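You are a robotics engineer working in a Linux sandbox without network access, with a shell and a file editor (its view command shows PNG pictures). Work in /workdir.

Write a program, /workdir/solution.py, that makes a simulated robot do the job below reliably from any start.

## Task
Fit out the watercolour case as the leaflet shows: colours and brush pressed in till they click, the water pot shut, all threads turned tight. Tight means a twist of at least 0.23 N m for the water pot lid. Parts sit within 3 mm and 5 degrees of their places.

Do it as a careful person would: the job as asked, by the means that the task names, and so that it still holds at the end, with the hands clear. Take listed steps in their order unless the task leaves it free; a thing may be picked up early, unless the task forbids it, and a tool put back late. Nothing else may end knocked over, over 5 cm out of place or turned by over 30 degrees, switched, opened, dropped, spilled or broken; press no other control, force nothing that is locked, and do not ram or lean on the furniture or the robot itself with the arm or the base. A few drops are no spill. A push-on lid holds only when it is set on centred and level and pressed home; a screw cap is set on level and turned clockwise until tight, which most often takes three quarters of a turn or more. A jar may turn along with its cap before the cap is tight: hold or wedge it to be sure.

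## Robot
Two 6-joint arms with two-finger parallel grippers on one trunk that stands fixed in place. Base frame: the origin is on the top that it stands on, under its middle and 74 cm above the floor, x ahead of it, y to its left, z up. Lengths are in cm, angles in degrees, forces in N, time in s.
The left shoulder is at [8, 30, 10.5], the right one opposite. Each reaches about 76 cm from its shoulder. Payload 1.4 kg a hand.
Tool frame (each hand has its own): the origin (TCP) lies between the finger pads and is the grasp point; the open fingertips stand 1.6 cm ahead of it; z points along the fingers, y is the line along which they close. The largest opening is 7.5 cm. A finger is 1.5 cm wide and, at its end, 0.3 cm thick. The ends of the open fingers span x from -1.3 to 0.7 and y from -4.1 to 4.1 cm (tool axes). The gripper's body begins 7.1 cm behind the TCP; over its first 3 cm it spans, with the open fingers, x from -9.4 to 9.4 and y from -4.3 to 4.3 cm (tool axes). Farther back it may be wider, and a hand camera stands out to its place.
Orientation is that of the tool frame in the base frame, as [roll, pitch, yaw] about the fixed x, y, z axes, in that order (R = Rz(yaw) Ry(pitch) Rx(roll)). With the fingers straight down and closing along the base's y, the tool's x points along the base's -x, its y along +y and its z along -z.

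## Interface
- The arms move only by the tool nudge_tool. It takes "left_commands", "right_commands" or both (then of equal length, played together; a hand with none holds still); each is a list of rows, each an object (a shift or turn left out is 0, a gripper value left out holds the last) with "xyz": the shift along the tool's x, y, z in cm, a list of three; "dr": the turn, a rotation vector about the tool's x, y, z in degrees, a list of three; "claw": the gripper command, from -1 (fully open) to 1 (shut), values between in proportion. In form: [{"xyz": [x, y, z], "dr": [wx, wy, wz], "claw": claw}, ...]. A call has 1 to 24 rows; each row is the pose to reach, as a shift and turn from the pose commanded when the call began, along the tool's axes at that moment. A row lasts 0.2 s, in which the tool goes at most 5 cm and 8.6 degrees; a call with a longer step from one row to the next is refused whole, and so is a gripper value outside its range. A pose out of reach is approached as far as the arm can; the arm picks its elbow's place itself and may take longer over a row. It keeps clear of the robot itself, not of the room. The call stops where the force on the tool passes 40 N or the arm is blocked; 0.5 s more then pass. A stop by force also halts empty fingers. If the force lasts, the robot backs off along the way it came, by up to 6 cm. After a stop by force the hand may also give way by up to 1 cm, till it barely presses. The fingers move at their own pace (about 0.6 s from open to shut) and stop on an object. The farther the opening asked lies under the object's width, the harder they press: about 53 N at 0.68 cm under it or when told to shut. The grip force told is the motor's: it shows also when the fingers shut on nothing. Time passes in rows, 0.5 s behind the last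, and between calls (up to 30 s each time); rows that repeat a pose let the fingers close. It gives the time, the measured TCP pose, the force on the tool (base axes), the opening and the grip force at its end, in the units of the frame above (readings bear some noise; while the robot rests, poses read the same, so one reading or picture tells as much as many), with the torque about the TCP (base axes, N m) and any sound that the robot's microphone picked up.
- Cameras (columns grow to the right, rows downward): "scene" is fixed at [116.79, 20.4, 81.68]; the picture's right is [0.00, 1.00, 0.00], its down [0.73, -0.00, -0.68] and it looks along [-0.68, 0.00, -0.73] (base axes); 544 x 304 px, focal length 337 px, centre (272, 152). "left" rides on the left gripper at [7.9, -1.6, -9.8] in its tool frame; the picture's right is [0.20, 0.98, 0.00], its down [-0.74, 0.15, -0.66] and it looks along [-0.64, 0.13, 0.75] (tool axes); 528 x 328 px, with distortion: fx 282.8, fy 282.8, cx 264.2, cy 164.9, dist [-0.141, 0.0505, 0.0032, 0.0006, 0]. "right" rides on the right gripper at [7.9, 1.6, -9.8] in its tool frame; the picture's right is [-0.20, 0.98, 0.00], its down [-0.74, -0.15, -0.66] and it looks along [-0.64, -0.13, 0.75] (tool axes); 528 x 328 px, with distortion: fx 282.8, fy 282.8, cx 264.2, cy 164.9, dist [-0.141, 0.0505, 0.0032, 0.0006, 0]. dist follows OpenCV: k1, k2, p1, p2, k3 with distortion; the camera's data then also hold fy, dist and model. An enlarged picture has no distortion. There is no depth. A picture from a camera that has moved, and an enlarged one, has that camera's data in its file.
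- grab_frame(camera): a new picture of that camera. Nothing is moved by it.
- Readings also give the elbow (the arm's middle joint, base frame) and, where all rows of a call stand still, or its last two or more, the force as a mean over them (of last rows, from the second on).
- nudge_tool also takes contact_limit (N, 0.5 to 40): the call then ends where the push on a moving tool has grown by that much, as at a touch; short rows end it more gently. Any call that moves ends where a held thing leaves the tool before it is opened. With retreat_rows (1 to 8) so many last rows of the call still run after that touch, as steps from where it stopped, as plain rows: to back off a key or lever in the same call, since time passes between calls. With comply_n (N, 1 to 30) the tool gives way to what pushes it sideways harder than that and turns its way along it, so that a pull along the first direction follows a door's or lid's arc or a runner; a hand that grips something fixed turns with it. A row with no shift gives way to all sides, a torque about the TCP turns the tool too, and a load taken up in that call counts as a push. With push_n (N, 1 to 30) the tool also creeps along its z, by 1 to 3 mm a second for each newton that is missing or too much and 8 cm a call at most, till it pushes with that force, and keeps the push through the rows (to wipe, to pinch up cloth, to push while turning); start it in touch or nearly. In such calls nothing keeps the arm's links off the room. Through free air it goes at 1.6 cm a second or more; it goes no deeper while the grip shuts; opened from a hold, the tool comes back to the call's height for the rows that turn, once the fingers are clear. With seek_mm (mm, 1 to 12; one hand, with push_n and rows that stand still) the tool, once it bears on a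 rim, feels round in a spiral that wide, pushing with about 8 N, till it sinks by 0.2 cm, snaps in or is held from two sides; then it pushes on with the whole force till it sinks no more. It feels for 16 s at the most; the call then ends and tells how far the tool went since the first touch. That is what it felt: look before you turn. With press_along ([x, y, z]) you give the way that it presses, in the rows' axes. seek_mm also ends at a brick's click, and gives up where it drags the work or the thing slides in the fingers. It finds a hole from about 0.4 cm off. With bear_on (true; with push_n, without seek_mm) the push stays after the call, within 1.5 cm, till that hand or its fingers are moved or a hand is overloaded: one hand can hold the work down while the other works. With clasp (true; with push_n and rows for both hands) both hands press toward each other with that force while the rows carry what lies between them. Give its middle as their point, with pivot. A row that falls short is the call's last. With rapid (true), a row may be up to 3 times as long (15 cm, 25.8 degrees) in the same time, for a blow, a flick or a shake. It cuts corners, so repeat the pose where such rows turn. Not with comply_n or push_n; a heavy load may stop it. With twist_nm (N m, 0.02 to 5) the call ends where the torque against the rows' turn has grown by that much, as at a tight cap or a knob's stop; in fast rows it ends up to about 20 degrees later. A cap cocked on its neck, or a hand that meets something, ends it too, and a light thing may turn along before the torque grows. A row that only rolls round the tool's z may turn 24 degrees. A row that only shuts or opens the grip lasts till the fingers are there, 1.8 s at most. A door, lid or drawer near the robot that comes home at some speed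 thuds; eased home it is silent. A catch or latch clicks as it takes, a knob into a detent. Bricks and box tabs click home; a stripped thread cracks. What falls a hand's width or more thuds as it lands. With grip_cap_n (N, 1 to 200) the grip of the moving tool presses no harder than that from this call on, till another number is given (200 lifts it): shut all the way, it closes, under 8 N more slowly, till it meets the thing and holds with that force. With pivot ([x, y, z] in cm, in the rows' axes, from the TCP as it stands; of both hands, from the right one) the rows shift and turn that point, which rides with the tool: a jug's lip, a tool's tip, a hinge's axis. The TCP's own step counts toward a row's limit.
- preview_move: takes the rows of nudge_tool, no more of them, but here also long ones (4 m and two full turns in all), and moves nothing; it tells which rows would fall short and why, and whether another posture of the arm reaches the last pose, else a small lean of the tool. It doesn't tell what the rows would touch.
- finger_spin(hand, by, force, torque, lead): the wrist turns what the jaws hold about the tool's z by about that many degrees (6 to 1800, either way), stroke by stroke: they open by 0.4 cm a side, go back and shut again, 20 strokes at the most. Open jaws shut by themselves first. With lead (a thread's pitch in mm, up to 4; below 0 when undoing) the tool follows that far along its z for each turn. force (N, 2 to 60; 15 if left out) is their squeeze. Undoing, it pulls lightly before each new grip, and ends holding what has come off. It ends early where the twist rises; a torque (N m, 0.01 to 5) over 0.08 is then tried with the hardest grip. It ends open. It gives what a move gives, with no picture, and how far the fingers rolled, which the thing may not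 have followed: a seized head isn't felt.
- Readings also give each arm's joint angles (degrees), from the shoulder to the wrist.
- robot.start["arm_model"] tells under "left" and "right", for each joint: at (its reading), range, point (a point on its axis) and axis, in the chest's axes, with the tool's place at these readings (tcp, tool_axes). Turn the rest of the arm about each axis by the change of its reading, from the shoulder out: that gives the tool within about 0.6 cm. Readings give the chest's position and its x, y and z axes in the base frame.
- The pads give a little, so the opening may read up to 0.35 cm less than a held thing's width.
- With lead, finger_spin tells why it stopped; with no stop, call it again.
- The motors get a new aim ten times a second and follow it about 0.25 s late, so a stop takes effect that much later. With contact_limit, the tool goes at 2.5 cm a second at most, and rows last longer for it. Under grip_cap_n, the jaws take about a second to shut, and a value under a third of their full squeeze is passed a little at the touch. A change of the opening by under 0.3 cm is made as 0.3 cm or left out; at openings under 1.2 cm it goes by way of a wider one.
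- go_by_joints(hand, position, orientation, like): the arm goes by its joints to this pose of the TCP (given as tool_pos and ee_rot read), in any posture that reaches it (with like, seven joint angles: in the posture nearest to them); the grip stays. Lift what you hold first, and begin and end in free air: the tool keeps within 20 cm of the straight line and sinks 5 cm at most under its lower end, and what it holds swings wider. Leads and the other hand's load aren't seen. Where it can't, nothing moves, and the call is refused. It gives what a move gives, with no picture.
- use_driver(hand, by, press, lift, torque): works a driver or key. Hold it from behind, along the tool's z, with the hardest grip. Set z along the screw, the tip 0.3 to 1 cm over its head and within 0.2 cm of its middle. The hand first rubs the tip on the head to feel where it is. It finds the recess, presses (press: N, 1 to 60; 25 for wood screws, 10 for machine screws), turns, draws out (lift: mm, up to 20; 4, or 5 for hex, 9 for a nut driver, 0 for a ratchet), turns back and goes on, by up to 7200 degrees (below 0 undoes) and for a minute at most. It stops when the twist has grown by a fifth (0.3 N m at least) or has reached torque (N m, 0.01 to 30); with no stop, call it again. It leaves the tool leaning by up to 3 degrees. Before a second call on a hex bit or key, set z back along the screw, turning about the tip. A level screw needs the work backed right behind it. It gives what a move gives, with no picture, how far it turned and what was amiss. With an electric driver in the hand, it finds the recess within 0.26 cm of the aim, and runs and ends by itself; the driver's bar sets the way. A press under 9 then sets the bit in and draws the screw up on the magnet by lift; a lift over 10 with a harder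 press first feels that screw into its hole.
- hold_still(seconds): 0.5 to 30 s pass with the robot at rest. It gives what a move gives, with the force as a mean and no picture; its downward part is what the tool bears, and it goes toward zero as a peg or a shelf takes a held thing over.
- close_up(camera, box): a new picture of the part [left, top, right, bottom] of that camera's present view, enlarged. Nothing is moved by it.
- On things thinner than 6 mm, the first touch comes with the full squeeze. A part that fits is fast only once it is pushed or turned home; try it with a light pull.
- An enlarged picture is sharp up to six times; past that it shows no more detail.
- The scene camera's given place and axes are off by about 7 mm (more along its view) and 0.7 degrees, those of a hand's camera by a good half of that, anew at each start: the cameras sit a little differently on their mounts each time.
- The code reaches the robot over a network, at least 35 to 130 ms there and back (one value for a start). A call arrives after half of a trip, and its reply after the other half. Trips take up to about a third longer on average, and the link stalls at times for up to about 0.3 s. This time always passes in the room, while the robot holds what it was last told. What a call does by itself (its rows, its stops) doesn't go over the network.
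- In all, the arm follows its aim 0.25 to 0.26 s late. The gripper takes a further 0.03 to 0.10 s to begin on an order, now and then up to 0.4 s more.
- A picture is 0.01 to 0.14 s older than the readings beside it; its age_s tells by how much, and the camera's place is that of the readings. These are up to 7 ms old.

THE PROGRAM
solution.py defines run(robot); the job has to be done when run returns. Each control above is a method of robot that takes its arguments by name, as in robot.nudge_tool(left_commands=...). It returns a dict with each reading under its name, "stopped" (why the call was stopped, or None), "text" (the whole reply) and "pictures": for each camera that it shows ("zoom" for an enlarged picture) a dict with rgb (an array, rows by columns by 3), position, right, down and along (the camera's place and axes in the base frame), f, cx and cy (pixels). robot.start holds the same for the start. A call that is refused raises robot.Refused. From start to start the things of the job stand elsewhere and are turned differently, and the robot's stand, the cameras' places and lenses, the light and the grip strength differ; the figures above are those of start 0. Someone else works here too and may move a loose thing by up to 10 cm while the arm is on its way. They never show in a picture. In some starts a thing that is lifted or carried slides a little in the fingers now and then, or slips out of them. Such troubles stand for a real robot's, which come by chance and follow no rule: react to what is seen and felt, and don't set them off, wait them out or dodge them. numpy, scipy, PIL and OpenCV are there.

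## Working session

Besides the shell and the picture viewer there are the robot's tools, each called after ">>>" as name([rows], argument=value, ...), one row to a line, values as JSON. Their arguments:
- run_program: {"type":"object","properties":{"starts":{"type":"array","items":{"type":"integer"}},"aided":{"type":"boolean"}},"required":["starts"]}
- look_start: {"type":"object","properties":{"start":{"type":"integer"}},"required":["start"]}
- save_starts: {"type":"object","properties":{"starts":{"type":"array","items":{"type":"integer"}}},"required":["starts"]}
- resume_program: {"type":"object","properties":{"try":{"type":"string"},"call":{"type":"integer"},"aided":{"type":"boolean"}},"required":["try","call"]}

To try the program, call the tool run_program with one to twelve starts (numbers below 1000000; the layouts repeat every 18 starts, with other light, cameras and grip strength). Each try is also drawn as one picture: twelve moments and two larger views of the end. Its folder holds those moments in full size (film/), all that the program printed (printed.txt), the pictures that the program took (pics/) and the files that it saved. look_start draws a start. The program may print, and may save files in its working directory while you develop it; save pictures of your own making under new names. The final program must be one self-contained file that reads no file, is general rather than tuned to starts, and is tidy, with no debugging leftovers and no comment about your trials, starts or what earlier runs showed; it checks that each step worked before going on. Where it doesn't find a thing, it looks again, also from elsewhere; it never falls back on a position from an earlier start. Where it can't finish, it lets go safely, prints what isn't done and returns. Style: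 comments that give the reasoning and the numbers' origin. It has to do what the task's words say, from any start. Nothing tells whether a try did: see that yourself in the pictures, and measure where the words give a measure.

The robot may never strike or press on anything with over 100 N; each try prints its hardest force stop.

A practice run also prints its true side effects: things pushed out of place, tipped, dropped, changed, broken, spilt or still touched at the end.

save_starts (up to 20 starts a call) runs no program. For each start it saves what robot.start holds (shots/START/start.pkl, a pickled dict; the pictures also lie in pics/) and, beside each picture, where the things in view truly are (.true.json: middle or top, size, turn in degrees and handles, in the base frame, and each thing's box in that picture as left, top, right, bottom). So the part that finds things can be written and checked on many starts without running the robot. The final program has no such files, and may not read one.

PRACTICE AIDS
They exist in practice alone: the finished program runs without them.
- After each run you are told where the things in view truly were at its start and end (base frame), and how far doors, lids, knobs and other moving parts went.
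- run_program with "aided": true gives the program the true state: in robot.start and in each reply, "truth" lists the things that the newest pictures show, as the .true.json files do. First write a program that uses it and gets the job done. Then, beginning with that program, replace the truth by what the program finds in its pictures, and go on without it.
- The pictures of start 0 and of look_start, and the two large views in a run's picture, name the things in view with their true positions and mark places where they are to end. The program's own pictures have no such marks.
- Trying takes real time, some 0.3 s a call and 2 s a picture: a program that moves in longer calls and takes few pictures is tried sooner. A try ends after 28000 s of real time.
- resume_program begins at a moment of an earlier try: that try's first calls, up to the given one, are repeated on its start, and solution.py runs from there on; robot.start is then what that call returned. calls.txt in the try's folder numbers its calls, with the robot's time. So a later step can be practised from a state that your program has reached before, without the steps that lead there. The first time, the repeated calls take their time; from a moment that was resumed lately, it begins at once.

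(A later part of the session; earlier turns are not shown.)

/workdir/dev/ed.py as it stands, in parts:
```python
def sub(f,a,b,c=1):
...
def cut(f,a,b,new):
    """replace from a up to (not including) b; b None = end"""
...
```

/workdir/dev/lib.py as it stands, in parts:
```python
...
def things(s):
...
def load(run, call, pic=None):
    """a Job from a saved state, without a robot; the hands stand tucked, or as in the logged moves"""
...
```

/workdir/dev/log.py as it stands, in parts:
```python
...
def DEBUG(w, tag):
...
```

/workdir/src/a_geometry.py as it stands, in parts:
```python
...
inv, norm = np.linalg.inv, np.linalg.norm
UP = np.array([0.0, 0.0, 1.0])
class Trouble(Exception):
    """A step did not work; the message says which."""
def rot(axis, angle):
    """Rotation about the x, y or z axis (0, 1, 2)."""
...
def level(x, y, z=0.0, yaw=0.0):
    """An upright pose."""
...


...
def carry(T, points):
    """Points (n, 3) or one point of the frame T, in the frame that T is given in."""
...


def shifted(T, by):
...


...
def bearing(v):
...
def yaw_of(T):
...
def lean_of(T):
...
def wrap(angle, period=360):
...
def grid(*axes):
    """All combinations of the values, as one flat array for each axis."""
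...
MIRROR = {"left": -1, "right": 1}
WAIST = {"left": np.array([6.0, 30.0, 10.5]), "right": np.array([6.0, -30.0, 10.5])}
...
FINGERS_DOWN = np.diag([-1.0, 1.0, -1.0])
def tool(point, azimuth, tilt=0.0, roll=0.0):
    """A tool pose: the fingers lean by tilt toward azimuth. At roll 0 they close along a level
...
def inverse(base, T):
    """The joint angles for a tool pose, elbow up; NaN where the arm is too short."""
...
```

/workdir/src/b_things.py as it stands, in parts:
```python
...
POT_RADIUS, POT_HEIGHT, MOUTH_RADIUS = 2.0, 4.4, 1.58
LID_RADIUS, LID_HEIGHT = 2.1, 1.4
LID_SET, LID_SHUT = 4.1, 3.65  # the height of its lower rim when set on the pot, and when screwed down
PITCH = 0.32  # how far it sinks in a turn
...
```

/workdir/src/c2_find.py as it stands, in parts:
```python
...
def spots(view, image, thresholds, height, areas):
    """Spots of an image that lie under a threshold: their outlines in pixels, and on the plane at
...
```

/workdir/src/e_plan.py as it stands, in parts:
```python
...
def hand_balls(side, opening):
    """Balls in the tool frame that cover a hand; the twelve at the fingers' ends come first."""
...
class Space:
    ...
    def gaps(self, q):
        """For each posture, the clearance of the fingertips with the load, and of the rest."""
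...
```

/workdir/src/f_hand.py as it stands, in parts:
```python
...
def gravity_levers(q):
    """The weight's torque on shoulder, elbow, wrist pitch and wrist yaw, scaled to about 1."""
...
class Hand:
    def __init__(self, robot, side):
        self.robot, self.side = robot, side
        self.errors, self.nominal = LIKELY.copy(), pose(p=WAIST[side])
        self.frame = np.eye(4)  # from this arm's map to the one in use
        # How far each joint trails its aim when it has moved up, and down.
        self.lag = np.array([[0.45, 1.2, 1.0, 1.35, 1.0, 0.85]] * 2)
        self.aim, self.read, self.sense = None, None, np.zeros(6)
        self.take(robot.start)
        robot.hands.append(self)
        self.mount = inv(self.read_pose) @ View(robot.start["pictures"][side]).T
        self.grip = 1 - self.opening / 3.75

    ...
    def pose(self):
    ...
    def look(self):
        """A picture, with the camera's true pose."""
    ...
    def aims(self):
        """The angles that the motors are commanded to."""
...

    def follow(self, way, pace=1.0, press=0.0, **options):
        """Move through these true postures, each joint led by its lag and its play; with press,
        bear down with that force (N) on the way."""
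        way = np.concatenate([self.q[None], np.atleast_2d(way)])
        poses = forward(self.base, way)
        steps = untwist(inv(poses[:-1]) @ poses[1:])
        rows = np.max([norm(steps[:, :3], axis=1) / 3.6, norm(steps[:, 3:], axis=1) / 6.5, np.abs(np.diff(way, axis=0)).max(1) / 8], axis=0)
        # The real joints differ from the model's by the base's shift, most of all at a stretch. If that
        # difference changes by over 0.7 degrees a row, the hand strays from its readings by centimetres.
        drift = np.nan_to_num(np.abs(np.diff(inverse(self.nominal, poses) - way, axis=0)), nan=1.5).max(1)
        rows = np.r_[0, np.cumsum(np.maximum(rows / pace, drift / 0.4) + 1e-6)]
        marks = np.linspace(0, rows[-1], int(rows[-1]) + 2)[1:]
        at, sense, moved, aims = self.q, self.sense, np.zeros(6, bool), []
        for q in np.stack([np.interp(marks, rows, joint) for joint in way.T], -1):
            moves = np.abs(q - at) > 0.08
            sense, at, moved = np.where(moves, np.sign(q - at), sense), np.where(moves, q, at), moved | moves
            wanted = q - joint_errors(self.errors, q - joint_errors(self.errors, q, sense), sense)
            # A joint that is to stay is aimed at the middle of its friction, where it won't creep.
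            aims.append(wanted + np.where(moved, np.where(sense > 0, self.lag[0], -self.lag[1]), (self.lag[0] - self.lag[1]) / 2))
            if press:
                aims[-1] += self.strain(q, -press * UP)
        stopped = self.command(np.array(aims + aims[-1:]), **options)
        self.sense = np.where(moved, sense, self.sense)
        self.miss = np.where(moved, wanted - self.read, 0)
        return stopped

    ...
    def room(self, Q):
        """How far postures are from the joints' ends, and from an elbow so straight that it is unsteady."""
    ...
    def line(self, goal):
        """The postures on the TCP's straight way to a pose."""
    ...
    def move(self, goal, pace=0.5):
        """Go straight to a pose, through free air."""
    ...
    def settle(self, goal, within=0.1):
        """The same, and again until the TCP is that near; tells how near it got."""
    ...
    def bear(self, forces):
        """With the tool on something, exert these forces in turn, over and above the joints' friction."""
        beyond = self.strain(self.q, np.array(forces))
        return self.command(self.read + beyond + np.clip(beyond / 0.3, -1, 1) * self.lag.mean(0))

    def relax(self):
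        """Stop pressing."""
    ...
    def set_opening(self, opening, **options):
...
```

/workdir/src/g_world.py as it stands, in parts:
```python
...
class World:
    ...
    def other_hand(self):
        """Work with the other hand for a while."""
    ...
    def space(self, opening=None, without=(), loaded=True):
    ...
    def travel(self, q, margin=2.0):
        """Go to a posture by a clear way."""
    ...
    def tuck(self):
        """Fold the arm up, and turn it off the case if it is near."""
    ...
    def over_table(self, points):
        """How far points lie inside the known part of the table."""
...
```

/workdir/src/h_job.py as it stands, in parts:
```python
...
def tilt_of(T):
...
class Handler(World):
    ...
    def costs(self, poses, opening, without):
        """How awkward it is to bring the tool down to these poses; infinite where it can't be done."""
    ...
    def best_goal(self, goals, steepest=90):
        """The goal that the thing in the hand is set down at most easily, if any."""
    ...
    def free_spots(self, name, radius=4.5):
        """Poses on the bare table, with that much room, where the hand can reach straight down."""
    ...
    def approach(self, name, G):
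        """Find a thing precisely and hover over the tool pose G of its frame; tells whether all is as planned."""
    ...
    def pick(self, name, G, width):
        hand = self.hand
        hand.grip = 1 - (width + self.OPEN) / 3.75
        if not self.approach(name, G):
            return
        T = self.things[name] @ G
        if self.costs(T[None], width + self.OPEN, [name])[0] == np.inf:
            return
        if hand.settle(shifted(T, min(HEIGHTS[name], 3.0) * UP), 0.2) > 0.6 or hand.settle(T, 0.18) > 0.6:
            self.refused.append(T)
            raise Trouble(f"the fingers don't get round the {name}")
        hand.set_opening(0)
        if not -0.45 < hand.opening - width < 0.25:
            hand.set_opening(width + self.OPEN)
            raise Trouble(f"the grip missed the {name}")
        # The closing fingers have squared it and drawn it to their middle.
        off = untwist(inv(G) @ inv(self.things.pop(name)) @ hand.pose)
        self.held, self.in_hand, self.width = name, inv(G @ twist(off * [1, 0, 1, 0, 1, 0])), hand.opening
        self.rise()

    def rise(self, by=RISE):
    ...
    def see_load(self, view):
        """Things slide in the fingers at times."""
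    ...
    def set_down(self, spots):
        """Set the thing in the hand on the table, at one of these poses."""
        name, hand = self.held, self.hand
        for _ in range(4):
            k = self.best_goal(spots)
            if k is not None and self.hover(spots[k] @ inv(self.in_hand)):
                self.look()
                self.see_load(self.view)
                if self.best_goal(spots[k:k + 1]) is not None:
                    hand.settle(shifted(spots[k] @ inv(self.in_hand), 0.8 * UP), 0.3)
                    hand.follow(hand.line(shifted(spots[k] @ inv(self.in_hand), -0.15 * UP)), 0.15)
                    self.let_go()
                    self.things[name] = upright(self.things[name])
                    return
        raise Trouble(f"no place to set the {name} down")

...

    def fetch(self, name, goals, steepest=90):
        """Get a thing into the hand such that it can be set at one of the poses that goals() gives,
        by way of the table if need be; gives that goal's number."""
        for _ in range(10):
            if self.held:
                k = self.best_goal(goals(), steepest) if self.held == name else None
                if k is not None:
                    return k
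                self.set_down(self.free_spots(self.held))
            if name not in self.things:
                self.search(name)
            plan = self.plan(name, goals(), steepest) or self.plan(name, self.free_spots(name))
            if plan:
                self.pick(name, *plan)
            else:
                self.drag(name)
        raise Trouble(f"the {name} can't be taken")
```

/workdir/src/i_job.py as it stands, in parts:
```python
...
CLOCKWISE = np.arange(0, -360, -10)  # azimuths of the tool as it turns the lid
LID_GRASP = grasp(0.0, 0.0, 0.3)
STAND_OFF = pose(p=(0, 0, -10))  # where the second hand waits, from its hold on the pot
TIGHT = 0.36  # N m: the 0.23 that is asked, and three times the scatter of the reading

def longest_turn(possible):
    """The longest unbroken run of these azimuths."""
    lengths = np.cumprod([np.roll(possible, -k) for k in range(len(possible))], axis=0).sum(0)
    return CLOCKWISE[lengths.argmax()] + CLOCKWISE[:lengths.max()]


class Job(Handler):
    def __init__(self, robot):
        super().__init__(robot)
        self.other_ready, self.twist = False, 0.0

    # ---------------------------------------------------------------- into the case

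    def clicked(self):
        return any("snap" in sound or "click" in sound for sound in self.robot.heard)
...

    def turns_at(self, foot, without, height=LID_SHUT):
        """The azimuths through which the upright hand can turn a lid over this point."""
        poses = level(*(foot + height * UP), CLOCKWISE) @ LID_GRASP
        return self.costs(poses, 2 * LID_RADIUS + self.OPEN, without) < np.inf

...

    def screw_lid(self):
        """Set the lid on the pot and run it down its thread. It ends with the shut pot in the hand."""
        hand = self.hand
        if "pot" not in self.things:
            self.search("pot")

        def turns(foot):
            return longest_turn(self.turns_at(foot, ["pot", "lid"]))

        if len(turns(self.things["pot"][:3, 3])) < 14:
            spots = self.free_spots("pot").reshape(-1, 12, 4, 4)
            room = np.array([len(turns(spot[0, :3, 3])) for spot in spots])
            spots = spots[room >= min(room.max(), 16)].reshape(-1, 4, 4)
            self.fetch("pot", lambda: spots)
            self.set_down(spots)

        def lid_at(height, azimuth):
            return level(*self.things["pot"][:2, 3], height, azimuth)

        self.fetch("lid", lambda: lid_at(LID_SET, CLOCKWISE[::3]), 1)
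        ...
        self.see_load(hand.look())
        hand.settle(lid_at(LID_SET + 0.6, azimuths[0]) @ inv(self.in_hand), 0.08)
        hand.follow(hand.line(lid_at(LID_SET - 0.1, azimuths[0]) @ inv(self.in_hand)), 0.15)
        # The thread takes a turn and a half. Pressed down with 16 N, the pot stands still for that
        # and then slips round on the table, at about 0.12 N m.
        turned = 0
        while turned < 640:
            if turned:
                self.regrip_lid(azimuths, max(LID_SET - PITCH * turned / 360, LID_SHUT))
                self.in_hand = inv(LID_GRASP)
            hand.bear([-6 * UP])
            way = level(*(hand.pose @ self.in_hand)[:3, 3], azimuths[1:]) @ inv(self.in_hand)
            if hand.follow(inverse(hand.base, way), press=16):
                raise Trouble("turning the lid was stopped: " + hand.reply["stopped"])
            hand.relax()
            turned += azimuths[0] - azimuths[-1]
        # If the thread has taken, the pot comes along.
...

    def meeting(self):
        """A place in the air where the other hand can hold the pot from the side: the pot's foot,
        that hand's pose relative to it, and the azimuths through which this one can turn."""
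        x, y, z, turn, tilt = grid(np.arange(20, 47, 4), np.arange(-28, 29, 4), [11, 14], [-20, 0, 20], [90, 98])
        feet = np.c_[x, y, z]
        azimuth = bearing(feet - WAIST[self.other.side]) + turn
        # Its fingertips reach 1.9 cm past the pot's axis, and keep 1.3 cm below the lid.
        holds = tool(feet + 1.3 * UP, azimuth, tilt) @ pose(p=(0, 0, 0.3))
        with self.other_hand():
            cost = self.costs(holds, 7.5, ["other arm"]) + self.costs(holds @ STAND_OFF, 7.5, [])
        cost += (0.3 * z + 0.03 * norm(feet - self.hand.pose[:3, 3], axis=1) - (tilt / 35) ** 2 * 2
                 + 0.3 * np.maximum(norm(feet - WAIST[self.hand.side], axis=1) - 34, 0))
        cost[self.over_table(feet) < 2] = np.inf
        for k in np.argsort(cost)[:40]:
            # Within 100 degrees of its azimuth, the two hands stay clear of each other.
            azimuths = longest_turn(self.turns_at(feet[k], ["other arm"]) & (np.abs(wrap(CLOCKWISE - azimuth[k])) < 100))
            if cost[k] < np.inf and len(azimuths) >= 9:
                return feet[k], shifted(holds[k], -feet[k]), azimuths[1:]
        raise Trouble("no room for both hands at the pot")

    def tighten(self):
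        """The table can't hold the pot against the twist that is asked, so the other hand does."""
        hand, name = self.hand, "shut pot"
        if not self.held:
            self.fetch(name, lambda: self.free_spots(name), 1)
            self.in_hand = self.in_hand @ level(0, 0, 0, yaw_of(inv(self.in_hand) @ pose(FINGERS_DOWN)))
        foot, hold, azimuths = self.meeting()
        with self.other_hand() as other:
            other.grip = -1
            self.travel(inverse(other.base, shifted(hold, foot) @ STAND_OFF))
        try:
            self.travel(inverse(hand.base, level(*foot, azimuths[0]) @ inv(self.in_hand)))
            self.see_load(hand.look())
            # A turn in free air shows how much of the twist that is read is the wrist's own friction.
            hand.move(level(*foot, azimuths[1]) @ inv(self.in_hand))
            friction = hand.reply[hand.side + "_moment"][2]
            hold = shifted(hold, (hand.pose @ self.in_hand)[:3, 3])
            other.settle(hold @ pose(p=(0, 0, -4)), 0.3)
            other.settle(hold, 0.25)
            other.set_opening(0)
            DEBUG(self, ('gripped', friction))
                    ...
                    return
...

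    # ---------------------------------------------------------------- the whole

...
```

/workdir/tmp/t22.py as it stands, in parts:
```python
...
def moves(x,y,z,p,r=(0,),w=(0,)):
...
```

View /workdir/start0/pics/000_scene.png

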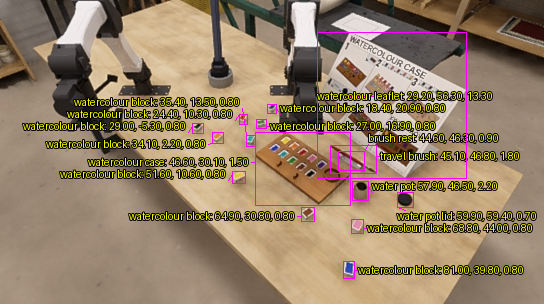

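```bash
cd /workdir && cat > tmp/l1.py <<'E'
from dev.lib import *
import os
for d in sorted(glob.glob('runs/02[5-9]*')+glob.glob('runs/03*')):
    if not os.path.exists(d+'/moves.pkl'): continue
    M=pickle.load(open(d+'/moves.pkl','rb'))
    M=[m for m in M if m['by'] in('travel','move') and not m['press']]
    if len(M)<40: continue
    side=max(MIRROR,key=lambda s:sum(m['side']==s for m in M)); M=[m for m in M if m['side']==side]
    R=np.array([m['read'] for m in M]);A=np.array([m['aims'] for m in M]);B=np.array([m['before'] for m in M])
    G=np.zeros((len(R),6));G[:,1:5]=gravity_levers(R)
    print(d,side,len(M))
    for j in range(6):
        s=np.sign(R[:,j]-B[:,j]); ok=(np.abs(R[:,j]-B[:,j])>1.0)&(np.abs(A-R).max(1)<4)&(R[:,2]<135)
        y=(A-R)[ok,j]
        out=[]
        for X in (np.c_[s,1+0*s],np.c_[s,1+0*s,s*np.abs(G[:,j]),G[:,j]]):
            X=X[ok]; r=least_squares(lambda c:np.r_[X@c-y,0.01*c],np.zeros(X.shape[1]),loss='soft_l1',f_scale=.15)
            out+=[r.x,'mad %.2f p90 %.2f'%(np.median(np.abs(X@r.x-y)),np.percentile(np.abs(X@r.x-y),90))]
        print('  ',j,ok.sum(),*out,'G',G[ok,j].min().round(2),G[ok,j].max().round(2))
E
./py tmp/l1.py
```

```text
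runs/027_start40 right 418
   0 161 [ 0.41 -0.03] mad 0.27 p90 0.83 [ 0.41 -0.03  0.    0.  ] mad 0.27 p90 0.83 G 0.0 0.0
   1 217 [ 1.24 -0.1 ] mad 0.44 p90 1.11 [ 0.41 -0.18  1.41 -0.13] mad 0.26 p90 0.71 G -0.26 1.2
   2 247 [ 1.12 -0.14] mad 0.31 p90 1.11 [ 0.86  0.98  0.28 -1.22] mad 0.31 p90 1.14 G 0.75 1.04
   3 243 [ 1.5  -0.08] mad 0.26 p90 0.75 [ 1.41 -0.13  0.27  0.16] mad 0.25 p90 0.75 G -0.27 0.78
   4 134 [ 1.14 -0.03] mad 0.15 p90 0.45 [ 1.11 -0.02  0.14 -0.13] mad 0.15 p90 0.43 G -0.54 0.52
   5 148 [0.85 0.01] mad 0.22 p90 0.84 [0.85 0.01 0.   0.  ] mad 0.22 p90 0.84 G 0.0 0.0
runs/027_start41 left 319
   0 107 [ 0.27 -0.  ] mad 0.10 p90 0.19 [ 0.27 -0.    0.    0.  ] mad 0.10 p90 0.19 G 0.0 0.0
   1 176 [ 1.43 -0.19] mad 0.36 p90 1.29 [ 0.69 -0.02  0.88 -0.26] mad 0.22 p90 1.31 G 0.15 1.27
   2 206 [ 0.7  -0.17] mad 0.45 p90 1.96 [ 5.11  0.39 -4.95 -0.69] mad 0.51 p90 1.46 G 0.76 1.06
   3 204 [ 1.38 -0.03] mad 0.27 p90 1.51 [ 1.29 -0.06  0.29  0.1 ] mad 0.26 p90 1.44 G -0.17 0.84
   4 114 [ 1.07 -0.  ] mad 0.10 p90 0.22 [ 1.05 -0.    0.14 -0.07] mad 0.09 p90 0.23 G -0.58 0.27
   5 113 [ 0.91 -0.01] mad 0.11 p90 0.27 [ 0.91 -0.01  0.    0.  ] mad 0.11 p90 0.27 G 0.0 0.0
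runs/027_start42 right 176
   0 49 [ 0.41 -0.02] mad 0.21 p90 0.40 [ 0.41 -0.02  0.    0.  ] mad 0.21 p90 0.40 G 0.0 0.0
   1 89 [ 0.99 -0.18] mad 0.25 p90 0.67 [ 0.27 -0.16  1.6  -0.15] mad 0.10 p90 0.31 G -0.03 1.03
   2 106 [ 1.09 -0.17] mad 0.16 p90 0.56 [-0.67  0.48  2.06 -0.75] mad 0.15 p90 0.50 G 0.75 0.99
   3 108 [1.04 0.01] mad 0.13 p90 0.37 [ 1.06  0.02 -0.18 -0.07] mad 0.13 p90 0.37 G -0.31 0.56
   4 40 [1.16 0.02] mad 0.15 p90 0.38 [ 1.11  0.03  0.27 -0.31] mad 0.15 p90 0.33 G -0.3 0.34
   5 50 [ 1.15 -0.03] mad 0.17 p90 0.50 [ 1.15 -0.03  0.    0.  ] mad 0.17 p90 0.50 G 0.0 0.0
```

```bash
cd /workdir && cat dev/ed.py; cat > tmp/edit3.py <<'E'
from dev.ed import *
f='src/f_hand.py'
sub(f,"self.lag = np.array([[0.45, 1.2, 1.0, 1.35, 1.0, 0.85]] * 2)","self.lag = np.array([[0.4, 1.05, 0.9, 1.3, 1.1, 0.95], [0.4, 1.4, 1.2, 1.3, 1.1, 0.95]])")
sub(f,"""    def follow(self, way""",'''    def lags(self, q):
        """The same in this posture: the shoulder's friction grows with the weight that it bears."""
        return self.lag * [1, 0.3 + 1.17 * abs(gravity_levers(q)[0]), 1, 1, 1, 1]

    def follow(self, way''')
sub(f,"""            aims.append(wanted + np.where(moved, np.where(sense > 0, self.lag[0], -self.lag[1]), (self.lag[0] - self.lag[1]) / 2))""",
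"""            up, down = self.lags(q)
            aims.append(wanted + np.where(moved, np.where(sense > 0, up, -down), (up - down) / 2))""")
sub(f,"""* self.lag.mean(0))""","""* self.lags(self.q).mean(0))""")
f='src/h_job.py'
cut(f,"        hand.grip = 1\n        if self.approach(name, inv","    def fetch","""        # Pressed ahead of its middle, a block would tip over.
        G = inv(self.things[name]) @ shifted(T[total.argmin()], -0.4 * shift / norm(shift))
        hand.grip = 1
        if self.approach(name, G):
            hand.settle(shifted(self.things[name] @ G, 1.0 * UP), 0.25)
            hand.follow(hand.line(self.things[name] @ G), 0.15)
            hand.bear([-5 * UP] * 2)
            start = hand.pose
            hand.follow(hand.line(shifted(start, shift)), 0.3, press=5)
            self.things[name] = shifted(self.things[name], (hand.pose[:3, 3] - start[:3, 3]) * [1, 1, 0])
            self.rise()

""")
E
./py tmp/edit3.py; sed -n '/def drag/,/def fetch/p' src/h_job.py
cat > tmp/d11.py <<'E'
from dev.lib import *
w=load('027_start41',1043); print(w.held,w.in_hand,tilt_of(inv(w.in_hand)),w.hand.opening,w.hand.side,w.hand.pose[:3,3]); print({k:v[:2,3] for k,v in w.things.items()})
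sp=w.free_spots('lid'); print(sp[::12,:2,3]); print(w.table[:,0])
E
./py tmp/d11.py; tail -40 runs/027_start41/printed.txt
```

```text
def sub(f,a,b,c=1):
    f='/workdir/src/'+f+'.py' if '/' not in f else f
    s=open(f).read(); assert a in s,(f,a); assert c!=1 or s.count(a)==1,(f,a,s.count(a)); open(f,'w').write(s.replace(a,b))
def cut(f,a,b,new):
    """replace from a up to (not including) b; b None = end"""
    f='/workdir/src/'+f+'.py' if '/' not in f else f
    s=open(f).read(); i=s.index(a); j=len(s) if b is None else s.index(b,i+1); open(f,'w').write(s[:i]+new+s[j:])
    def drag(self, name):
        """Draw a thing that can't be gripped to a better place, with the fingertips on its top."""
        hand, at = self.hand, self.things[name][:3, 3]
        top, out = UP * HEIGHTS[name], bearing(at - WAIST[hand.side])
        turn, tilt, roll = grid(np.arange(-180, 180, 15), np.arange(0, 76, 5), np.arange(-90, 91, 30))
        T = touches(at + top, out + turn, tilt, roll)
        cost = self.costs(T, 0, [name])
        # Its way has to be bare, and to end nearer to where the arm works best, 35 cm out.
        length, angle = grid([4, 8, 12, 16], out + np.arange(0, 360, 15))
        shifts = length[:, None] * heading(angle)
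        obstacles = self.space(without=[name]).obstacles + [MAST] + sum(COLUMNS.values(), [])
        ways = at + 0.5 * UP + shifts[:, None] * np.linspace(0.25, 1, 8)[:, None]
        room = np.min([distance(ways, o) for o in obstacles], axis=0)
        gain = np.abs(norm((at + shifts - WAIST[hand.side])[:, :2], axis=1) - 35) - 2 * np.minimum(room[:, -1], 4)
        fair = (room.min(1) > 2.4) & (self.over_table(at + shifts) > 0)
        for shift in shifts[fair][np.argsort(gain[fair])]:
            total = cost.copy()
            for part in (0.5, 1):
                total[total < np.inf] += self.costs(shifted(T[total < np.inf], part * shift), 0, [name])
            if total.min() < np.inf:
                break
        else:
            raise Trouble(f"the {name} is out of reach")
        # Pressed ahead of its middle, a block would tip over.
        G = inv(self.things[name]) @ shifted(T[total.argmin()], -0.4 * shift / norm(shift))
        hand.grip = 1
        if self.approach(name, G):
            hand.settle(shifted(self.things[name] @ G, 1.0 * UP), 0.25)
            hand.follow(hand.line(self.things[name] @ G), 0.15)
            hand.bear([-5 * UP] * 2)
            start = hand.pose
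            hand.follow(hand.line(shifted(start, shift)), 0.3, press=5)
            self.things[name] = shifted(self.things[name], (hand.pose[:3, 3] - start[:3, 3]) * [1, 1, 0])
            self.rise()

    def fetch(self, name, goals, steepest=90):
lid [[-0.82 -0.   -0.57  0.59]
 [ 0.    1.    0.    0.  ]
 [ 0.57 -0.   -0.82  1.56]
 [ 0.    0.    0.    1.  ]] 34.96662629994885 7.49 left [60.44 42.85  6.55]
{'case': array([50.59, 29.97]), 'leaflet': array([37.91, 47.5 ]), 'rest': array([42.8, 39.2]), 'brush': array([42.76, 39.83]), 'purple': array([51.41, 36.35]), 'red': array([45.4 , 31.39]), 'orange': array([42.39, 28.91]), 'yellow': array([39.38, 26.43]), 'black': array([54.72, 32.34]), 'brown': array([51.71, 29.86]), 'green': array([48.7 , 27.38]), 'teal': array([45.7, 24.9]), 'pot': array([33.78, 16.39]), 'blue': array([70.97, 45.65]), 'pink': array([70.7 , 32.36])}
[[20.55  2.63]
 [28.3   8.47]
 [14.54  0.2 ]
 [32.62  4.3 ]
 [12.42 -6.44]
 [22.07 10.85]
 [17.74  7.93]
 [12.89  5.97]]
[[ 76.72  44.84]
 [ 60.78  47.91]
 [ 37.91  47.5 ]
 [  2.4   40.  ]
 [  2.4  -40.  ]
 [  9.6  -40.  ]
 [ 65.2   21.85]]
  . 956 679 search blue
  . 958 680 drag blue
  . 966 690 drag blue
click_in: the blue is out of reach
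== 969 693 click_in brush
  . 969 693 drag brush
click_in: the brush is out of reach
  . 970 694 drag brush
click_in: the brush is out of reach
  . 971 695 drag brush
click_in: the brush is out of reach
  . 972 696 drag brush
click_in: the brush is out of reach
== 973 698 ready_other_hand
  . 992 731 look_at_case 
== 994 733 screw_lid
  . 994 733 pick ('pot', 'r 58 tilt 35 w 4.0')
  . 1006 748 set_down pot
  . 1014 759 drag lid
  . 1024 777 pick ('lid', 'r 58 tilt 30 w 4.2')
  . 1027 781 pick ('lid', 'r 59 tilt 35 w 4.2')
  . 1037 791 set_down lid
screw_lid: no place to set the lid down
  . 1040 794 set_down lid
screw_lid: no place to set the lid down
  . 1041 796 set_down lid
screw_lid: no place to set the lid down
  . 1042 797 set_down lid
screw_lid: no place to set the lid down
== 1043 798 clear_off
  . 1043 798 set_down lid
clear_off: no place to set the lid down
  . 1044 799 set_down lid
clear_off: no place to set the lid down
  . 1045 800 set_down lid
clear_off: no place to set the lid down
  . 1046 801 set_down lid
clear_off: no place to set the lid down
Not in place: pink, blue, brush, shut pot
calls 1047 cpu 57
```

```bash
cd /workdir && cat > tmp/d11.py <<'E'
from dev.lib import *
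w=load('027_start41',1043); w.hand.opening=4.04
sp=w.free_spots('lid'); poses=sp@inv(w.in_hand)
c=w.costs(poses,4.74,['lid']); print(c.reshape(-1,12))
why(w,poses[8:12],4.74,['lid'])
print(w.refused, w.other.q)
E
./py tmp/d11.py; sed -n 1030,1047p runs/027_start41/calls.txt | cut -c1-200
```

```text
[[inf inf inf inf inf inf inf inf inf inf inf inf]
 [inf inf inf inf inf inf inf inf inf inf inf inf]
 [inf inf inf inf inf inf inf inf inf inf inf inf]
 [inf inf inf inf inf inf inf inf inf inf inf inf]
 [inf inf inf inf inf inf inf inf inf inf inf inf]
 [inf inf inf inf inf inf inf inf inf inf inf inf]
 [inf inf inf inf inf inf inf inf inf inf inf inf]
 [inf inf inf inf inf inf inf inf inf inf inf inf]]
  tilt 35 up 0 [-47.31   7.88 123.61  37.08  32.97  69.23] pot 5.1 ball 36 48 [[0.09 2.65]]
  tilt 35 up 4 [-47.33   4.37 117.66  46.52  32.97  69.2 ] pot 6.6 ball 36 48 [[4.09 6.57]]
  tilt 35 up 0 [-51.07  -1.28 135.28  17.8   20.95  33.6 ] pot 10.9 ball 14 48 [[0.09 2.65]]
  tilt 35 up 4 [-51.09  -5.42 129.09  28.11  20.93  33.57] pot 12.1 ball 36 48 [[4.09 6.65]]
  tilt 35 up 0 [-57.8   -4.88 139.79  10.47   1.14   1.89] pot 11.8 ball 14 48 [[0.09 2.65]]
  tilt 35 up 4 [-57.82  -9.32 133.49  21.22   1.13   1.87] leaflet 12.2 ball 47 48 [[4.09 6.65]]
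  tilt 35 up 0 [-64.74  -2.   136.24  16.21 -19.15 -29.55] leaflet 12.9 ball 47 48 [[0.09 2.65]]
  tilt 35 up 4 [-64.75  -6.2  130.03  26.62 -19.16 -29.56] leaflet 12.5 ball 47 48 [[4.09 4.58]]
[] [ 49.94 -20.76 108.51  79.99   0.23  -0.53]
1030 783.1 s grab_frame
1031 784.5 s nudge_tool
1032 785.5 s nudge_tool
1033 786.4 s nudge_tool
1034 787.4 s nudge_tool
1035 788.5 s nudge_tool
1036 790.0 s nudge_tool
1037 791.3 s nudge_tool
1038 792.4 s hold_still
1039 793.2 s go_by_joints
1040 794.5 s nudge_tool
1041 795.6 s hold_still
1042 796.7 s hold_still
1043 797.8 s hold_still
1044 798.9 s hold_still
1045 800.0 s hold_still
1046 801.1 s hold_still
1047 802.2 s hold_still
```

```bash
cd /workdir && cat > tmp/d12.py <<'E'
from dev.lib import *
for run,call in (('027_start40',877),('027_start42',417)):
    self=load(run,call); self.hand.opening=4.04
    print(run,self.hand.side,self.held,self.hand.pose[:3,3],self.other.q,self.other.frame)
    x, y, z, turn, tilt = grid(np.arange(20, 47, 4), np.arange(-28, 29, 4), [11, 14], [-20, 0, 20], [90, 98])
    feet = np.c_[x, y, z]
    azimuth = bearing(feet - WAIST[self.other.side]) + turn
    holds = tool(feet + 1.3 * UP, azimuth, tilt) @ pose(p=(0, 0, 0.3))
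    with self.other_hand():
        c1=self.costs(holds, 7.5, ["other arm"]); c2= self.costs(holds @ STAND_OFF, 7.5, [])
        print((c1<np.inf).sum(),(c2<np.inf).sum(),(c1+c2<np.inf).sum())
        Q=inverse(self.hand.base,holds);print((self.hand.room(Q)>2).sum(), (self.hand.room(inverse(self.hand.base,holds@STAND_OFF))>2).sum())
    cost=c1+c2
    cost += (0.3 * z + 0.03 * norm(feet - self.hand.pose[:3, 3], axis=1) - (tilt / 35) ** 2 * 2
                 + 0.3 * np.maximum(norm(feet - WAIST[self.hand.side], axis=1) - 34, 0))
    print((self.over_table(feet)>2).sum())
    cost[self.over_table(feet) < 2] = np.inf
    for k in np.argsort(cost)[:12]:
        t=self.turns_at(feet[k], ["other arm"])
        print(feet[k],turn[k],tilt[k],'az %.0f'%azimuth[k],'%.1f'%cost[k],''.join('#' if a else '.' for a in t), len(longest_turn(t & (np.abs(wrap(CLOCKWISE - azimuth[k])) < 100))))
E
./py tmp/d12.py
```

```text
027_start40 right shut pot [ 32.54 -24.94  13.59] [-59.72 -20.92 108.67  80.04  -0.21   0.2 ] [[ 1.   -0.01  0.   -0.18]
 [ 0.01  1.    0.    0.26]
 [ 0.    0.    1.    0.  ]
 [ 0.    0.    0.    1.  ]]
880 477 477
898 588
792
[ 32. -24.  11.] -20.0 90.0 az -84 3.4 .................................... 0
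[ 32. -24.  11.] 0.0 90.0 az -64 3.4 .................................... 0
[ 32. -28.  11.] 0.0 90.0 az -66 3.4 .................................... 0
[ 36. -24.  11.] 0.0 90.0 az -61 3.5 .................................... 0
[ 36. -24.  11.] 20.0 90.0 az -41 3.5 .................................... 0
[ 36. -24.  11.] -20.0 90.0 az -81 3.5 .................................... 0
[ 36. -28.  11.] 20.0 90.0 az -43 3.5 .................................... 0
[ 36. -28.  11.] -20.0 90.0 az -83 3.5 .................................... 0
[ 28. -24.  11.] -20.0 90.0 az -88 3.5 .................................... 0
[ 28. -24.  11.] 0.0 90.0 az -68 3.5 .................................... 0
[ 32. -20.  11.] 0.0 90.0 az -63 3.5 .................................... 0
[ 32. -20.  11.] -20.0 90.0 az -83 3.5 .................................... 0
027_start42 right shut pot [ 28.31 -39.78  13.38] [-70.09 -20.41 107.81  80.03  -0.35  -0.11] [[ 1.    0.    0.   -0.83]
 [-0.    1.    0.    0.28]
 [ 0.    0.    1.    0.  ]
 [ 0.    0.    0.    1.  ]]
683 454 378
903 602
588
[ 28. -12.  11.] -20.0 90.0 az -82 4.2 .................................... 0
[ 32. -12.  11.] -20.0 90.0 az -78 4.2 .................................... 0
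[ 24. -12.  11.] -20.0 90.0 az -87 4.3 .................................... 0
[ 36. -20.  11.] -20.0 90.0 az -79 4.3 .................................... 0
[32. -8. 11.] -20.0 90.0 az -76 4.4 .................................... 0
[ 36. -12.  11.] -20.0 90.0 az -74 4.5 .................................... 0
[ 20. -12.  11.] -20.0 90.0 az -92 4.5 .................................... 0
[ 28. -28.  14.] 0.0 90.0 az -69 4.6 .................................... 0
[ 28. -28.  14.] -20.0 90.0 az -89 4.6 .................................... 0
[ 32. -28.  14.] 0.0 90.0 az -66 4.6 .................................... 0
[ 32. -28.  14.] -20.0 90.0 az -86 4.6 .................................... 0
[ 24. -28.  14.] 0.0 90.0 az -73 4.6 .................................... 0
```

```bash
cd /workdir && cat > tmp/d13.py <<'E'
from dev.lib import *
self=load('027_start40',877); self.hand.opening=4.04
for foot in ([32,-24,11],[32,0,11],[32,-10,8],[40,-10,8]):
  poses = level(*(np.array(foot) + LID_SHUT * UP), CLOCKWISE[::4]) @ LID_GRASP
  print(foot); print(np.c_[inverse(self.hand.base,poses),inverse(self.hand.base,shifted(poses,4*UP))[:,3]])
E
./py tmp/d13.py
```

```text
[32, -24, 11]
[[  10.75    9.54   85.86   85.34   -0.1    10.75   95.15]
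 [   5.78    6.36   89.47   84.92   -0.03   45.78   94.54]
 [   3.16    0.41   95.71   84.63    0.     83.16   93.99]
 [   4.79   -5.89  101.6    85.03   -0.02  124.79   94.17]
 [  11.04   -9.32  104.5    85.56   -0.1   171.04   94.57]
 [  18.32   -7.68  103.12   85.28   -0.19 -141.68   94.35]
 [  21.81   -2.08   98.08   84.7    -0.24  -98.19   93.97]
 [  20.59    4.34   91.62   84.75   -0.22  -59.41   94.28]
 [  16.27    8.77   86.73   85.23   -0.17  -23.73   94.98]]
[32, 0, 11]
[[  44.19   42.36   37.6   100.6    -0.49   44.18     nan]
 [  42.31   32.16   54.65   93.77   -0.47   82.31  108.79]
 [  43.3    23.78   67.2    89.59   -0.48  123.3   101.09]
 [  47.21   19.42   73.2    87.92   -0.52  167.2    98.67]
 [  51.97   20.67   71.43   88.39   -0.56 -148.03   99.33]
 [  54.74   27.05   62.29   91.13   -0.58 -105.26  103.54]
 [  54.4    36.5    47.46   96.51   -0.58  -65.61     nan]
 [  51.63   46.99   29.09  104.42   -0.56  -28.38     nan]
 [  47.76   52.75   18.06  109.72   -0.52    7.75     nan]]
[32, -10, 8]
[[  32.9    20.96   78.16   81.53   -0.37   32.9    91.47]
 [  29.85   15.47   85.41   79.78   -0.33   69.85   89.37]
 [  29.84    8.74   93.55   78.38   -0.33  109.83   87.71]
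 [  33.66    3.82   98.95   77.88   -0.38  153.66   87.1 ]
 [  39.64    3.42   99.31   77.87   -0.44 -160.36   87.08]
 [  43.97    7.8    94.49   78.28   -0.49 -116.03   87.58]
 [  44.51   14.47   86.53   79.56   -0.49  -75.5    89.1 ]
 [  41.81   20.32   78.93   81.33   -0.46  -38.19   91.23]
 [  37.41   22.86   75.49   82.27   -0.42   -2.59   92.39]]
[40, -10, 8]
[[  27.16   40.54   48.23   91.92   -0.3    27.16  112.06]
 [  24.32   33.49   59.79   87.41   -0.27   64.31   99.58]
 [  23.87   25.36   72.07   83.27   -0.26  103.87   93.68]
 [  26.55   19.37   80.37   80.95   -0.29  146.55   90.77]
 [  31.32   18.01   82.13   80.52   -0.35 -168.69   90.25]
 [  35.31   21.93   76.81   81.89   -0.39 -124.69   91.93]
 [  36.41   29.37   66.04   85.22   -0.41  -83.59   96.29]
 [  34.61   37.42   53.36   89.86   -0.39  -45.4   104.12]
 [  31.06   42.38   45.04   93.24   -0.35   -8.94     nan]]
```

```bash
cd /workdir && cat > tmp/d14.py <<'E'
from dev.lib import *
for side,oth in (('right','left'),('left','right')):
  for tilt in (90,94,98):
    H=tool(1.3*UP,0,tilt)@pose(p=(0,0,.3)); b2=hand_balls(oth,7.5); b3=hand_balls(oth,4.0); b1=hand_balls(side,5.8)
    out=[]
    for az in range(-180,180,20):
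        T=level(0,0,LID_SHUT,az)@LID_GRASP
        out.append(min((norm(carry(T,b1[:,:3])[:,None]-carry(H,b[:,:3]),axis=-1)-b1[:,3:]-b[:,3]).min() for b in (b2,b3)))
    print(side,tilt,np.round(out,1))
E
./py tmp/d14.py
```

```text
right 90 [-0.6 -0.9 -0.3 -0.8 -0.5 -0.   0.3 -0.3 -0.2  0.8 -0.2 -0.3  0.3 -0.  -0.5 -0.8 -0.3 -0.9]
right 94 [-0.1 -0.4 -0.1 -0.4  0.   0.3  0.3 -0.1  0.1  1.   0.1 -0.1  0.3  0.3  0.  -0.4 -0.1 -0.4]
right 98 [0.5 0.2 0.  0.2 0.7 0.6 0.3 0.1 0.3 1.  0.3 0.1 0.3 0.6 0.7 0.2 0.  0.2]
left 90 [-0.6 -0.9 -0.3 -0.8 -0.5 -0.   0.3 -0.3 -0.2  0.8 -0.2 -0.3  0.3 -0.  -0.5 -0.8 -0.3 -0.9]
left 94 [-0.1 -0.4 -0.1 -0.4  0.   0.3  0.3 -0.1  0.1  1.   0.1 -0.1  0.3  0.3  0.  -0.4 -0.1 -0.4]
left 98 [0.5 0.2 0.  0.2 0.7 0.6 0.3 0.1 0.3 1.  0.3 0.1 0.3 0.6 0.7 0.2 0.  0.2]
```

```bash
cd /workdir && cat > tmp/d14.py <<'E'
from dev.lib import *
for side,oth in (('right','left'),):
  for h,d in ((1.3,.3),(1.3,-.4),(1.0,-.4),(1.0,-.6)):
   for tilt in (90,98,105):
    H=tool(h*UP,0,tilt)@pose(p=(0,0,d)); b2=hand_balls(oth,7.5); b3=hand_balls(oth,4.0); b1=hand_balls(side,4.2)
    out=[]
    for az in range(-180,180,20):
        T=level(0,0,LID_SHUT,az)@LID_GRASP
        out.append(min((norm(carry(T,b1[:,:3])[:,None]-carry(H,b[:,:3]),axis=-1)-b1[:,3:]-b[:,3]).min() for b in (b2,b3)))
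    print(h,d,tilt,np.round(out,1))
E
./py tmp/d14.py
```

```text
1.3 0.3 90 [-0.8 -0.2  0.  -0.8  0.   0.6  0.5  0.2  0.2  0.7  0.2  0.2  0.5  0.6  0.  -0.8  0.  -0.2]
1.3 0.3 98 [0.4 0.7 0.6 0.5 1.1 1.2 0.6 0.6 0.6 0.9 0.6 0.6 0.6 1.2 1.1 0.5 0.6 0.7]
1.3 0.3 105 [1.  1.  0.8 0.8 1.2 1.3 0.9 0.9 0.9 1.  0.9 0.9 0.9 1.3 1.2 0.8 0.8 1. ]
1.3 -0.4 90 [-0.6  0.  -0.  -0.5  0.6  1.1  0.7  0.6  0.8  0.9  0.8  0.6  0.7  1.1  0.6 -0.5 -0.   0. ]
1.3 -0.4 98 [0.8 1.  0.9 0.9 1.3 1.4 1.  1.  1.  1.2 1.  1.  1.  1.4 1.3 0.9 0.9 1. ]
1.3 -0.4 105 [1.5 1.2 1.2 1.3 1.5 1.6 1.3 1.2 1.2 1.4 1.2 1.2 1.3 1.6 1.5 1.3 1.2 1.2]
1.0 -0.4 90 [-0.4  0.3  0.2 -0.3  0.7  1.3  0.8  0.8  0.9  1.2  0.9  0.8  0.8  1.3  0.7 -0.3  0.2  0.3]
1.0 -0.4 98 [1.1 1.3 1.2 1.1 1.4 1.5 1.2 1.1 1.3 1.5 1.3 1.1 1.2 1.5 1.4 1.1 1.2 1.3]
1.0 -0.4 105 [1.8 1.5 1.5 1.5 1.7 1.8 1.5 1.5 1.5 1.7 1.5 1.5 1.5 1.8 1.7 1.5 1.5 1.5]
1.0 -0.6 90 [-0.3  0.4  0.2 -0.2  0.9  1.3  0.9  0.9  1.1  1.3  1.1  0.9  0.9  1.3  0.9 -0.2  0.2  0.4]
1.0 -0.6 98 [1.2 1.4 1.3 1.3 1.5 1.6 1.3 1.3 1.3 1.6 1.3 1.3 1.3 1.6 1.5 1.3 1.3 1.4]
1.0 -0.6 105 [1.9 1.6 1.6 1.6 1.8 1.9 1.7 1.6 1.6 1.8 1.6 1.6 1.7 1.9 1.8 1.6 1.6 1.6]
```

```bash
cd /workdir && cat > tmp/edit4.py <<'E'
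from dev.ed import *
f='i_job'
sub(f,"STAND_OFF = pose(p=(0, 0, -10))  # where","""# The second hand holds the pot low and a little from below, with its fingertips 1.2 cm past the
# axis. That keeps it over 1 cm from the first, however that is turned.
POT_GRASP = tool(1.2 * UP, 0, 102) @ pose(p=(0, 0, -0.4))
STAND_OFF = pose(p=(0, 0, -10))  # where""")
cut(f,"    def turns_at","    def screw_lid",'''    def turns_at(self, pot, without):
        """The longest run of azimuths through which the hand can turn the lid of a pot at this pose."""
        possible = self.costs(pot @ level(0, 0, LID_SHUT, CLOCKWISE) @ LID_GRASP, 2 * LID_RADIUS + self.OPEN, without) < np.inf
        lengths = np.cumprod([np.roll(possible, -k) for k in range(len(possible))], axis=0).sum(0)
        return CLOCKWISE[lengths.argmax()] + CLOCKWISE[:lengths.max()]

    def regrip_lid(self, lids):
        """Open the fingers, turn back through these poses of the lid, and grip it at the first."""
        hand = self.hand
        hand.set_opening(2 * LID_RADIUS + self.OPEN)
        hand.follow(inverse(hand.base, lids[::-1] @ LID_GRASP))
        hand.settle(lids[0] @ LID_GRASP, 0.12)
        hand.set_opening(0)
        if abs(hand.opening - self.width) > 0.3:
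            raise Trouble("the grip missed the lid")

''')
cut(f,"def longest_turn","class Job","")
sub(f,'''        def turns(foot):
            return longest_turn(self.turns_at(foot, ["pot", "lid"]))
''','''        def turns(pot):
            return self.turns_at(level(*pot[:2, 3]), ["pot", "lid"])
''')
sub(f,'turns(self.things["pot"][:3, 3])','turns(self.things["pot"])',2)
sub(f,'turns(spot[0, :3, 3])','turns(spot[0])')
sub(f,"self.regrip_lid(azimuths, max(LID_SET - PITCH * turned / 360, LID_SHUT))","self.regrip_lid(level(*(hand.pose @ self.in_hand)[:2, 3], max(LID_SET - PITCH * turned / 360, LID_SHUT), azimuths))")
cut(f,"    def meeting","    # ---------------------------------------------------------------- the whole",'''    def meeting(self):
        """A pose of the pot in the air where the other hand can hold it, and the azimuths through
        which this one can turn its lid. So high up, the wrist needs the pot to lean a little."""
        x, y, z, turn, lean = grid(np.arange(20, 47, 4), np.arange(-28, 29, 4), [9, 12, 15], [-20, 0, 20], [10, 20, 30])
        feet = np.c_[x, y, z]
        out, across = (bearing(feet - WAIST[hand.side]) for hand in (self.hand, self.other))
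        pots = pose(rot(2, out) @ rot(1, -lean) @ rot(2, across + turn - out), feet)
        with self.other_hand():
            cost = self.costs(pots @ POT_GRASP, 7.5, ["other arm"]) + self.costs(pots @ POT_GRASP @ STAND_OFF, 7.5, [])
        cost += self.costs(pots @ level(0, 0, LID_SHUT, out - across - turn) @ LID_GRASP, 2 * LID_RADIUS + self.OPEN, ["other arm"])
        cost += (lean / 20) ** 2 + 0.03 * norm(feet - self.hand.pose[:3, 3], axis=1)
        cost[self.over_table(feet) < 2] = np.inf
        for k in np.argsort(cost)[:40]:
            azimuths = self.turns_at(pots[k], ["other arm"])
            if cost[k] < np.inf and len(azimuths) >= 14:
                return pots[k], azimuths[len(azimuths) // 2 - 6:][:12]
        raise Trouble("no room for both hands at the pot")

    def tighten(self):
        """The table can't hold the pot against the twist that is asked, so the other hand does."""
        hand, name = self.hand, "shut pot"
        if not self.held:
            self.fetch(name, lambda: self.free_spots(name), 1)
            self.in_hand = self.in_hand @ level(0, 0, 0, yaw_of(inv(self.in_hand) @ pose(FINGERS_DOWN)))
        pot, azimuths = self.meeting()

        def twist_read():
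            return hand.reply[hand.side + "_moment"] @ pot[:3, 2]

        with self.other_hand() as other:
            other.grip = -1
            self.travel(inverse(other.base, pot @ POT_GRASP @ STAND_OFF))
        try:
            self.travel(inverse(hand.base, pot @ level(0, 0, 0, azimuths[0]) @ inv(self.in_hand)))
            self.see_load(hand.look())
            # A turn in free air shows how much of the twist that is read is the wrist's own friction.
            hand.move(pot @ level(0, 0, 0, azimuths[1]) @ inv(self.in_hand))
            friction = twist_read()
            pot[:3, 3] = (hand.pose @ self.in_hand)[:3, 3]
            other.settle(pot @ POT_GRASP @ pose(p=(0, 0, -4)), 0.3)
            other.settle(pot @ POT_GRASP, 0.25)
            other.set_opening(0)
            DEBUG(self, ('gripped', friction))
            if not -0.45 < other.opening - 2 * POT_RADIUS < 0.25:
                raise Trouble("the other hand missed the pot")
            for stroke in range(8):
                if stroke:
                    self.regrip_lid(hand.pose @ self.in_hand @ level(0, 0, LID_SHUT, azimuths[1:] - azimuths[-1]))
                    self.in_hand = inv(level(0, 0, LID_SHUT) @ LID_GRASP)
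                start = hand.pose @ self.in_hand
                # The twist grows by about 0.07 N m in each of these steps.
                for angle in np.arange(5, azimuths[1] - azimuths[-1] + 1, 5):
                    if hand.follow(inverse(hand.base, start @ level(0, 0, 0, -angle) @ inv(self.in_hand))):
                        raise Trouble("tightening was stopped: " + hand.reply["stopped"])
                    self.twist = twist_read() - friction
                    DEBUG(self, (angle, self.twist))
                    if self.twist >= TIGHT:
                        break
                hand.relax()
                if self.twist >= TIGHT:
                    return
            raise Trouble("the lid doesn't get tight")
        finally:
            with self.other_hand():
                other.set_opening(7.5)
                if norm(other.pose[:3, 3] - pot[:3, 3]) < 8:
                    other.move(other.pose @ STAND_OFF)
                self.tuck()

''')
f='h_job'
sub(f,"""            k = self.best_goal(spots)
""","""            k = self.best_goal(shifted(spots, 0.4 * UP))  # the fingers may have gripped it quite low
""")
sub(f,"self.best_goal(spots[k:k + 1])","self.best_goal(shifted(spots[k:k + 1], 0.4 * UP))")
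E
./py tmp/edit4.py; cat > tmp/d12.py <<'E'
from dev.lib import *
for run,call in (('027_start40',877),('027_start42',417)):
    self=load(run,call); self.hand.opening=4.04
    t=time.time(); pot,az=self.meeting(); print(time.time()-t,pot[:3,3],lean_of(pot),az)
    print(inverse(self.hand.base,pot@level(0,0,0,az[[0,-1]])@inv(self.in_hand)), inverse(self.other.base,np.array([pot@POT_GRASP,pot@POT_GRASP@STAND_OFF])),tilt_of(pot@POT_GRASP))
    with self.other_hand(): print(self.space(7.5,["other arm"]).gaps(inverse(self.hand.base,pot@POT_GRASP)))
E
./py tmp/d12.py
```

```text
0.3885314464569092 [20. -4. 12.] 29.999999999999993 [-150 -160 -170 -180 -190 -200 -210 -220 -230 -240 -250 -260]
[[ 71.49 -22.1  117.39  55.38   4.28 -51.84]
 [ 51.78 -20.56 115.79  55.62  -5.43  40.98]] [[-57.97 -15.7  150.25 -28.75  29.02  22.39]
 [-40.31 -42.59 155.56  -2.97  45.86  29.2 ]] 76.08054340947709
[[9.85]
 [5.85]]
0.37021684646606445 [20. -4. 12.] 29.999999999999993 [-150 -160 -170 -180 -190 -200 -210 -220 -230 -240 -250 -260]
[[ 72.79 -21.7  117.12  55.58   4.76 -50.63]
 [ 53.09 -20.58 115.84  55.75  -4.85  42.17]] [[-55.57 -16.7  150.56 -27.81  30.77  22.84]
 [-36.85 -42.73 155.09  -1.33  48.55  30.55]] 76.08054340947709
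[[9.53]
 [5.85]]
```

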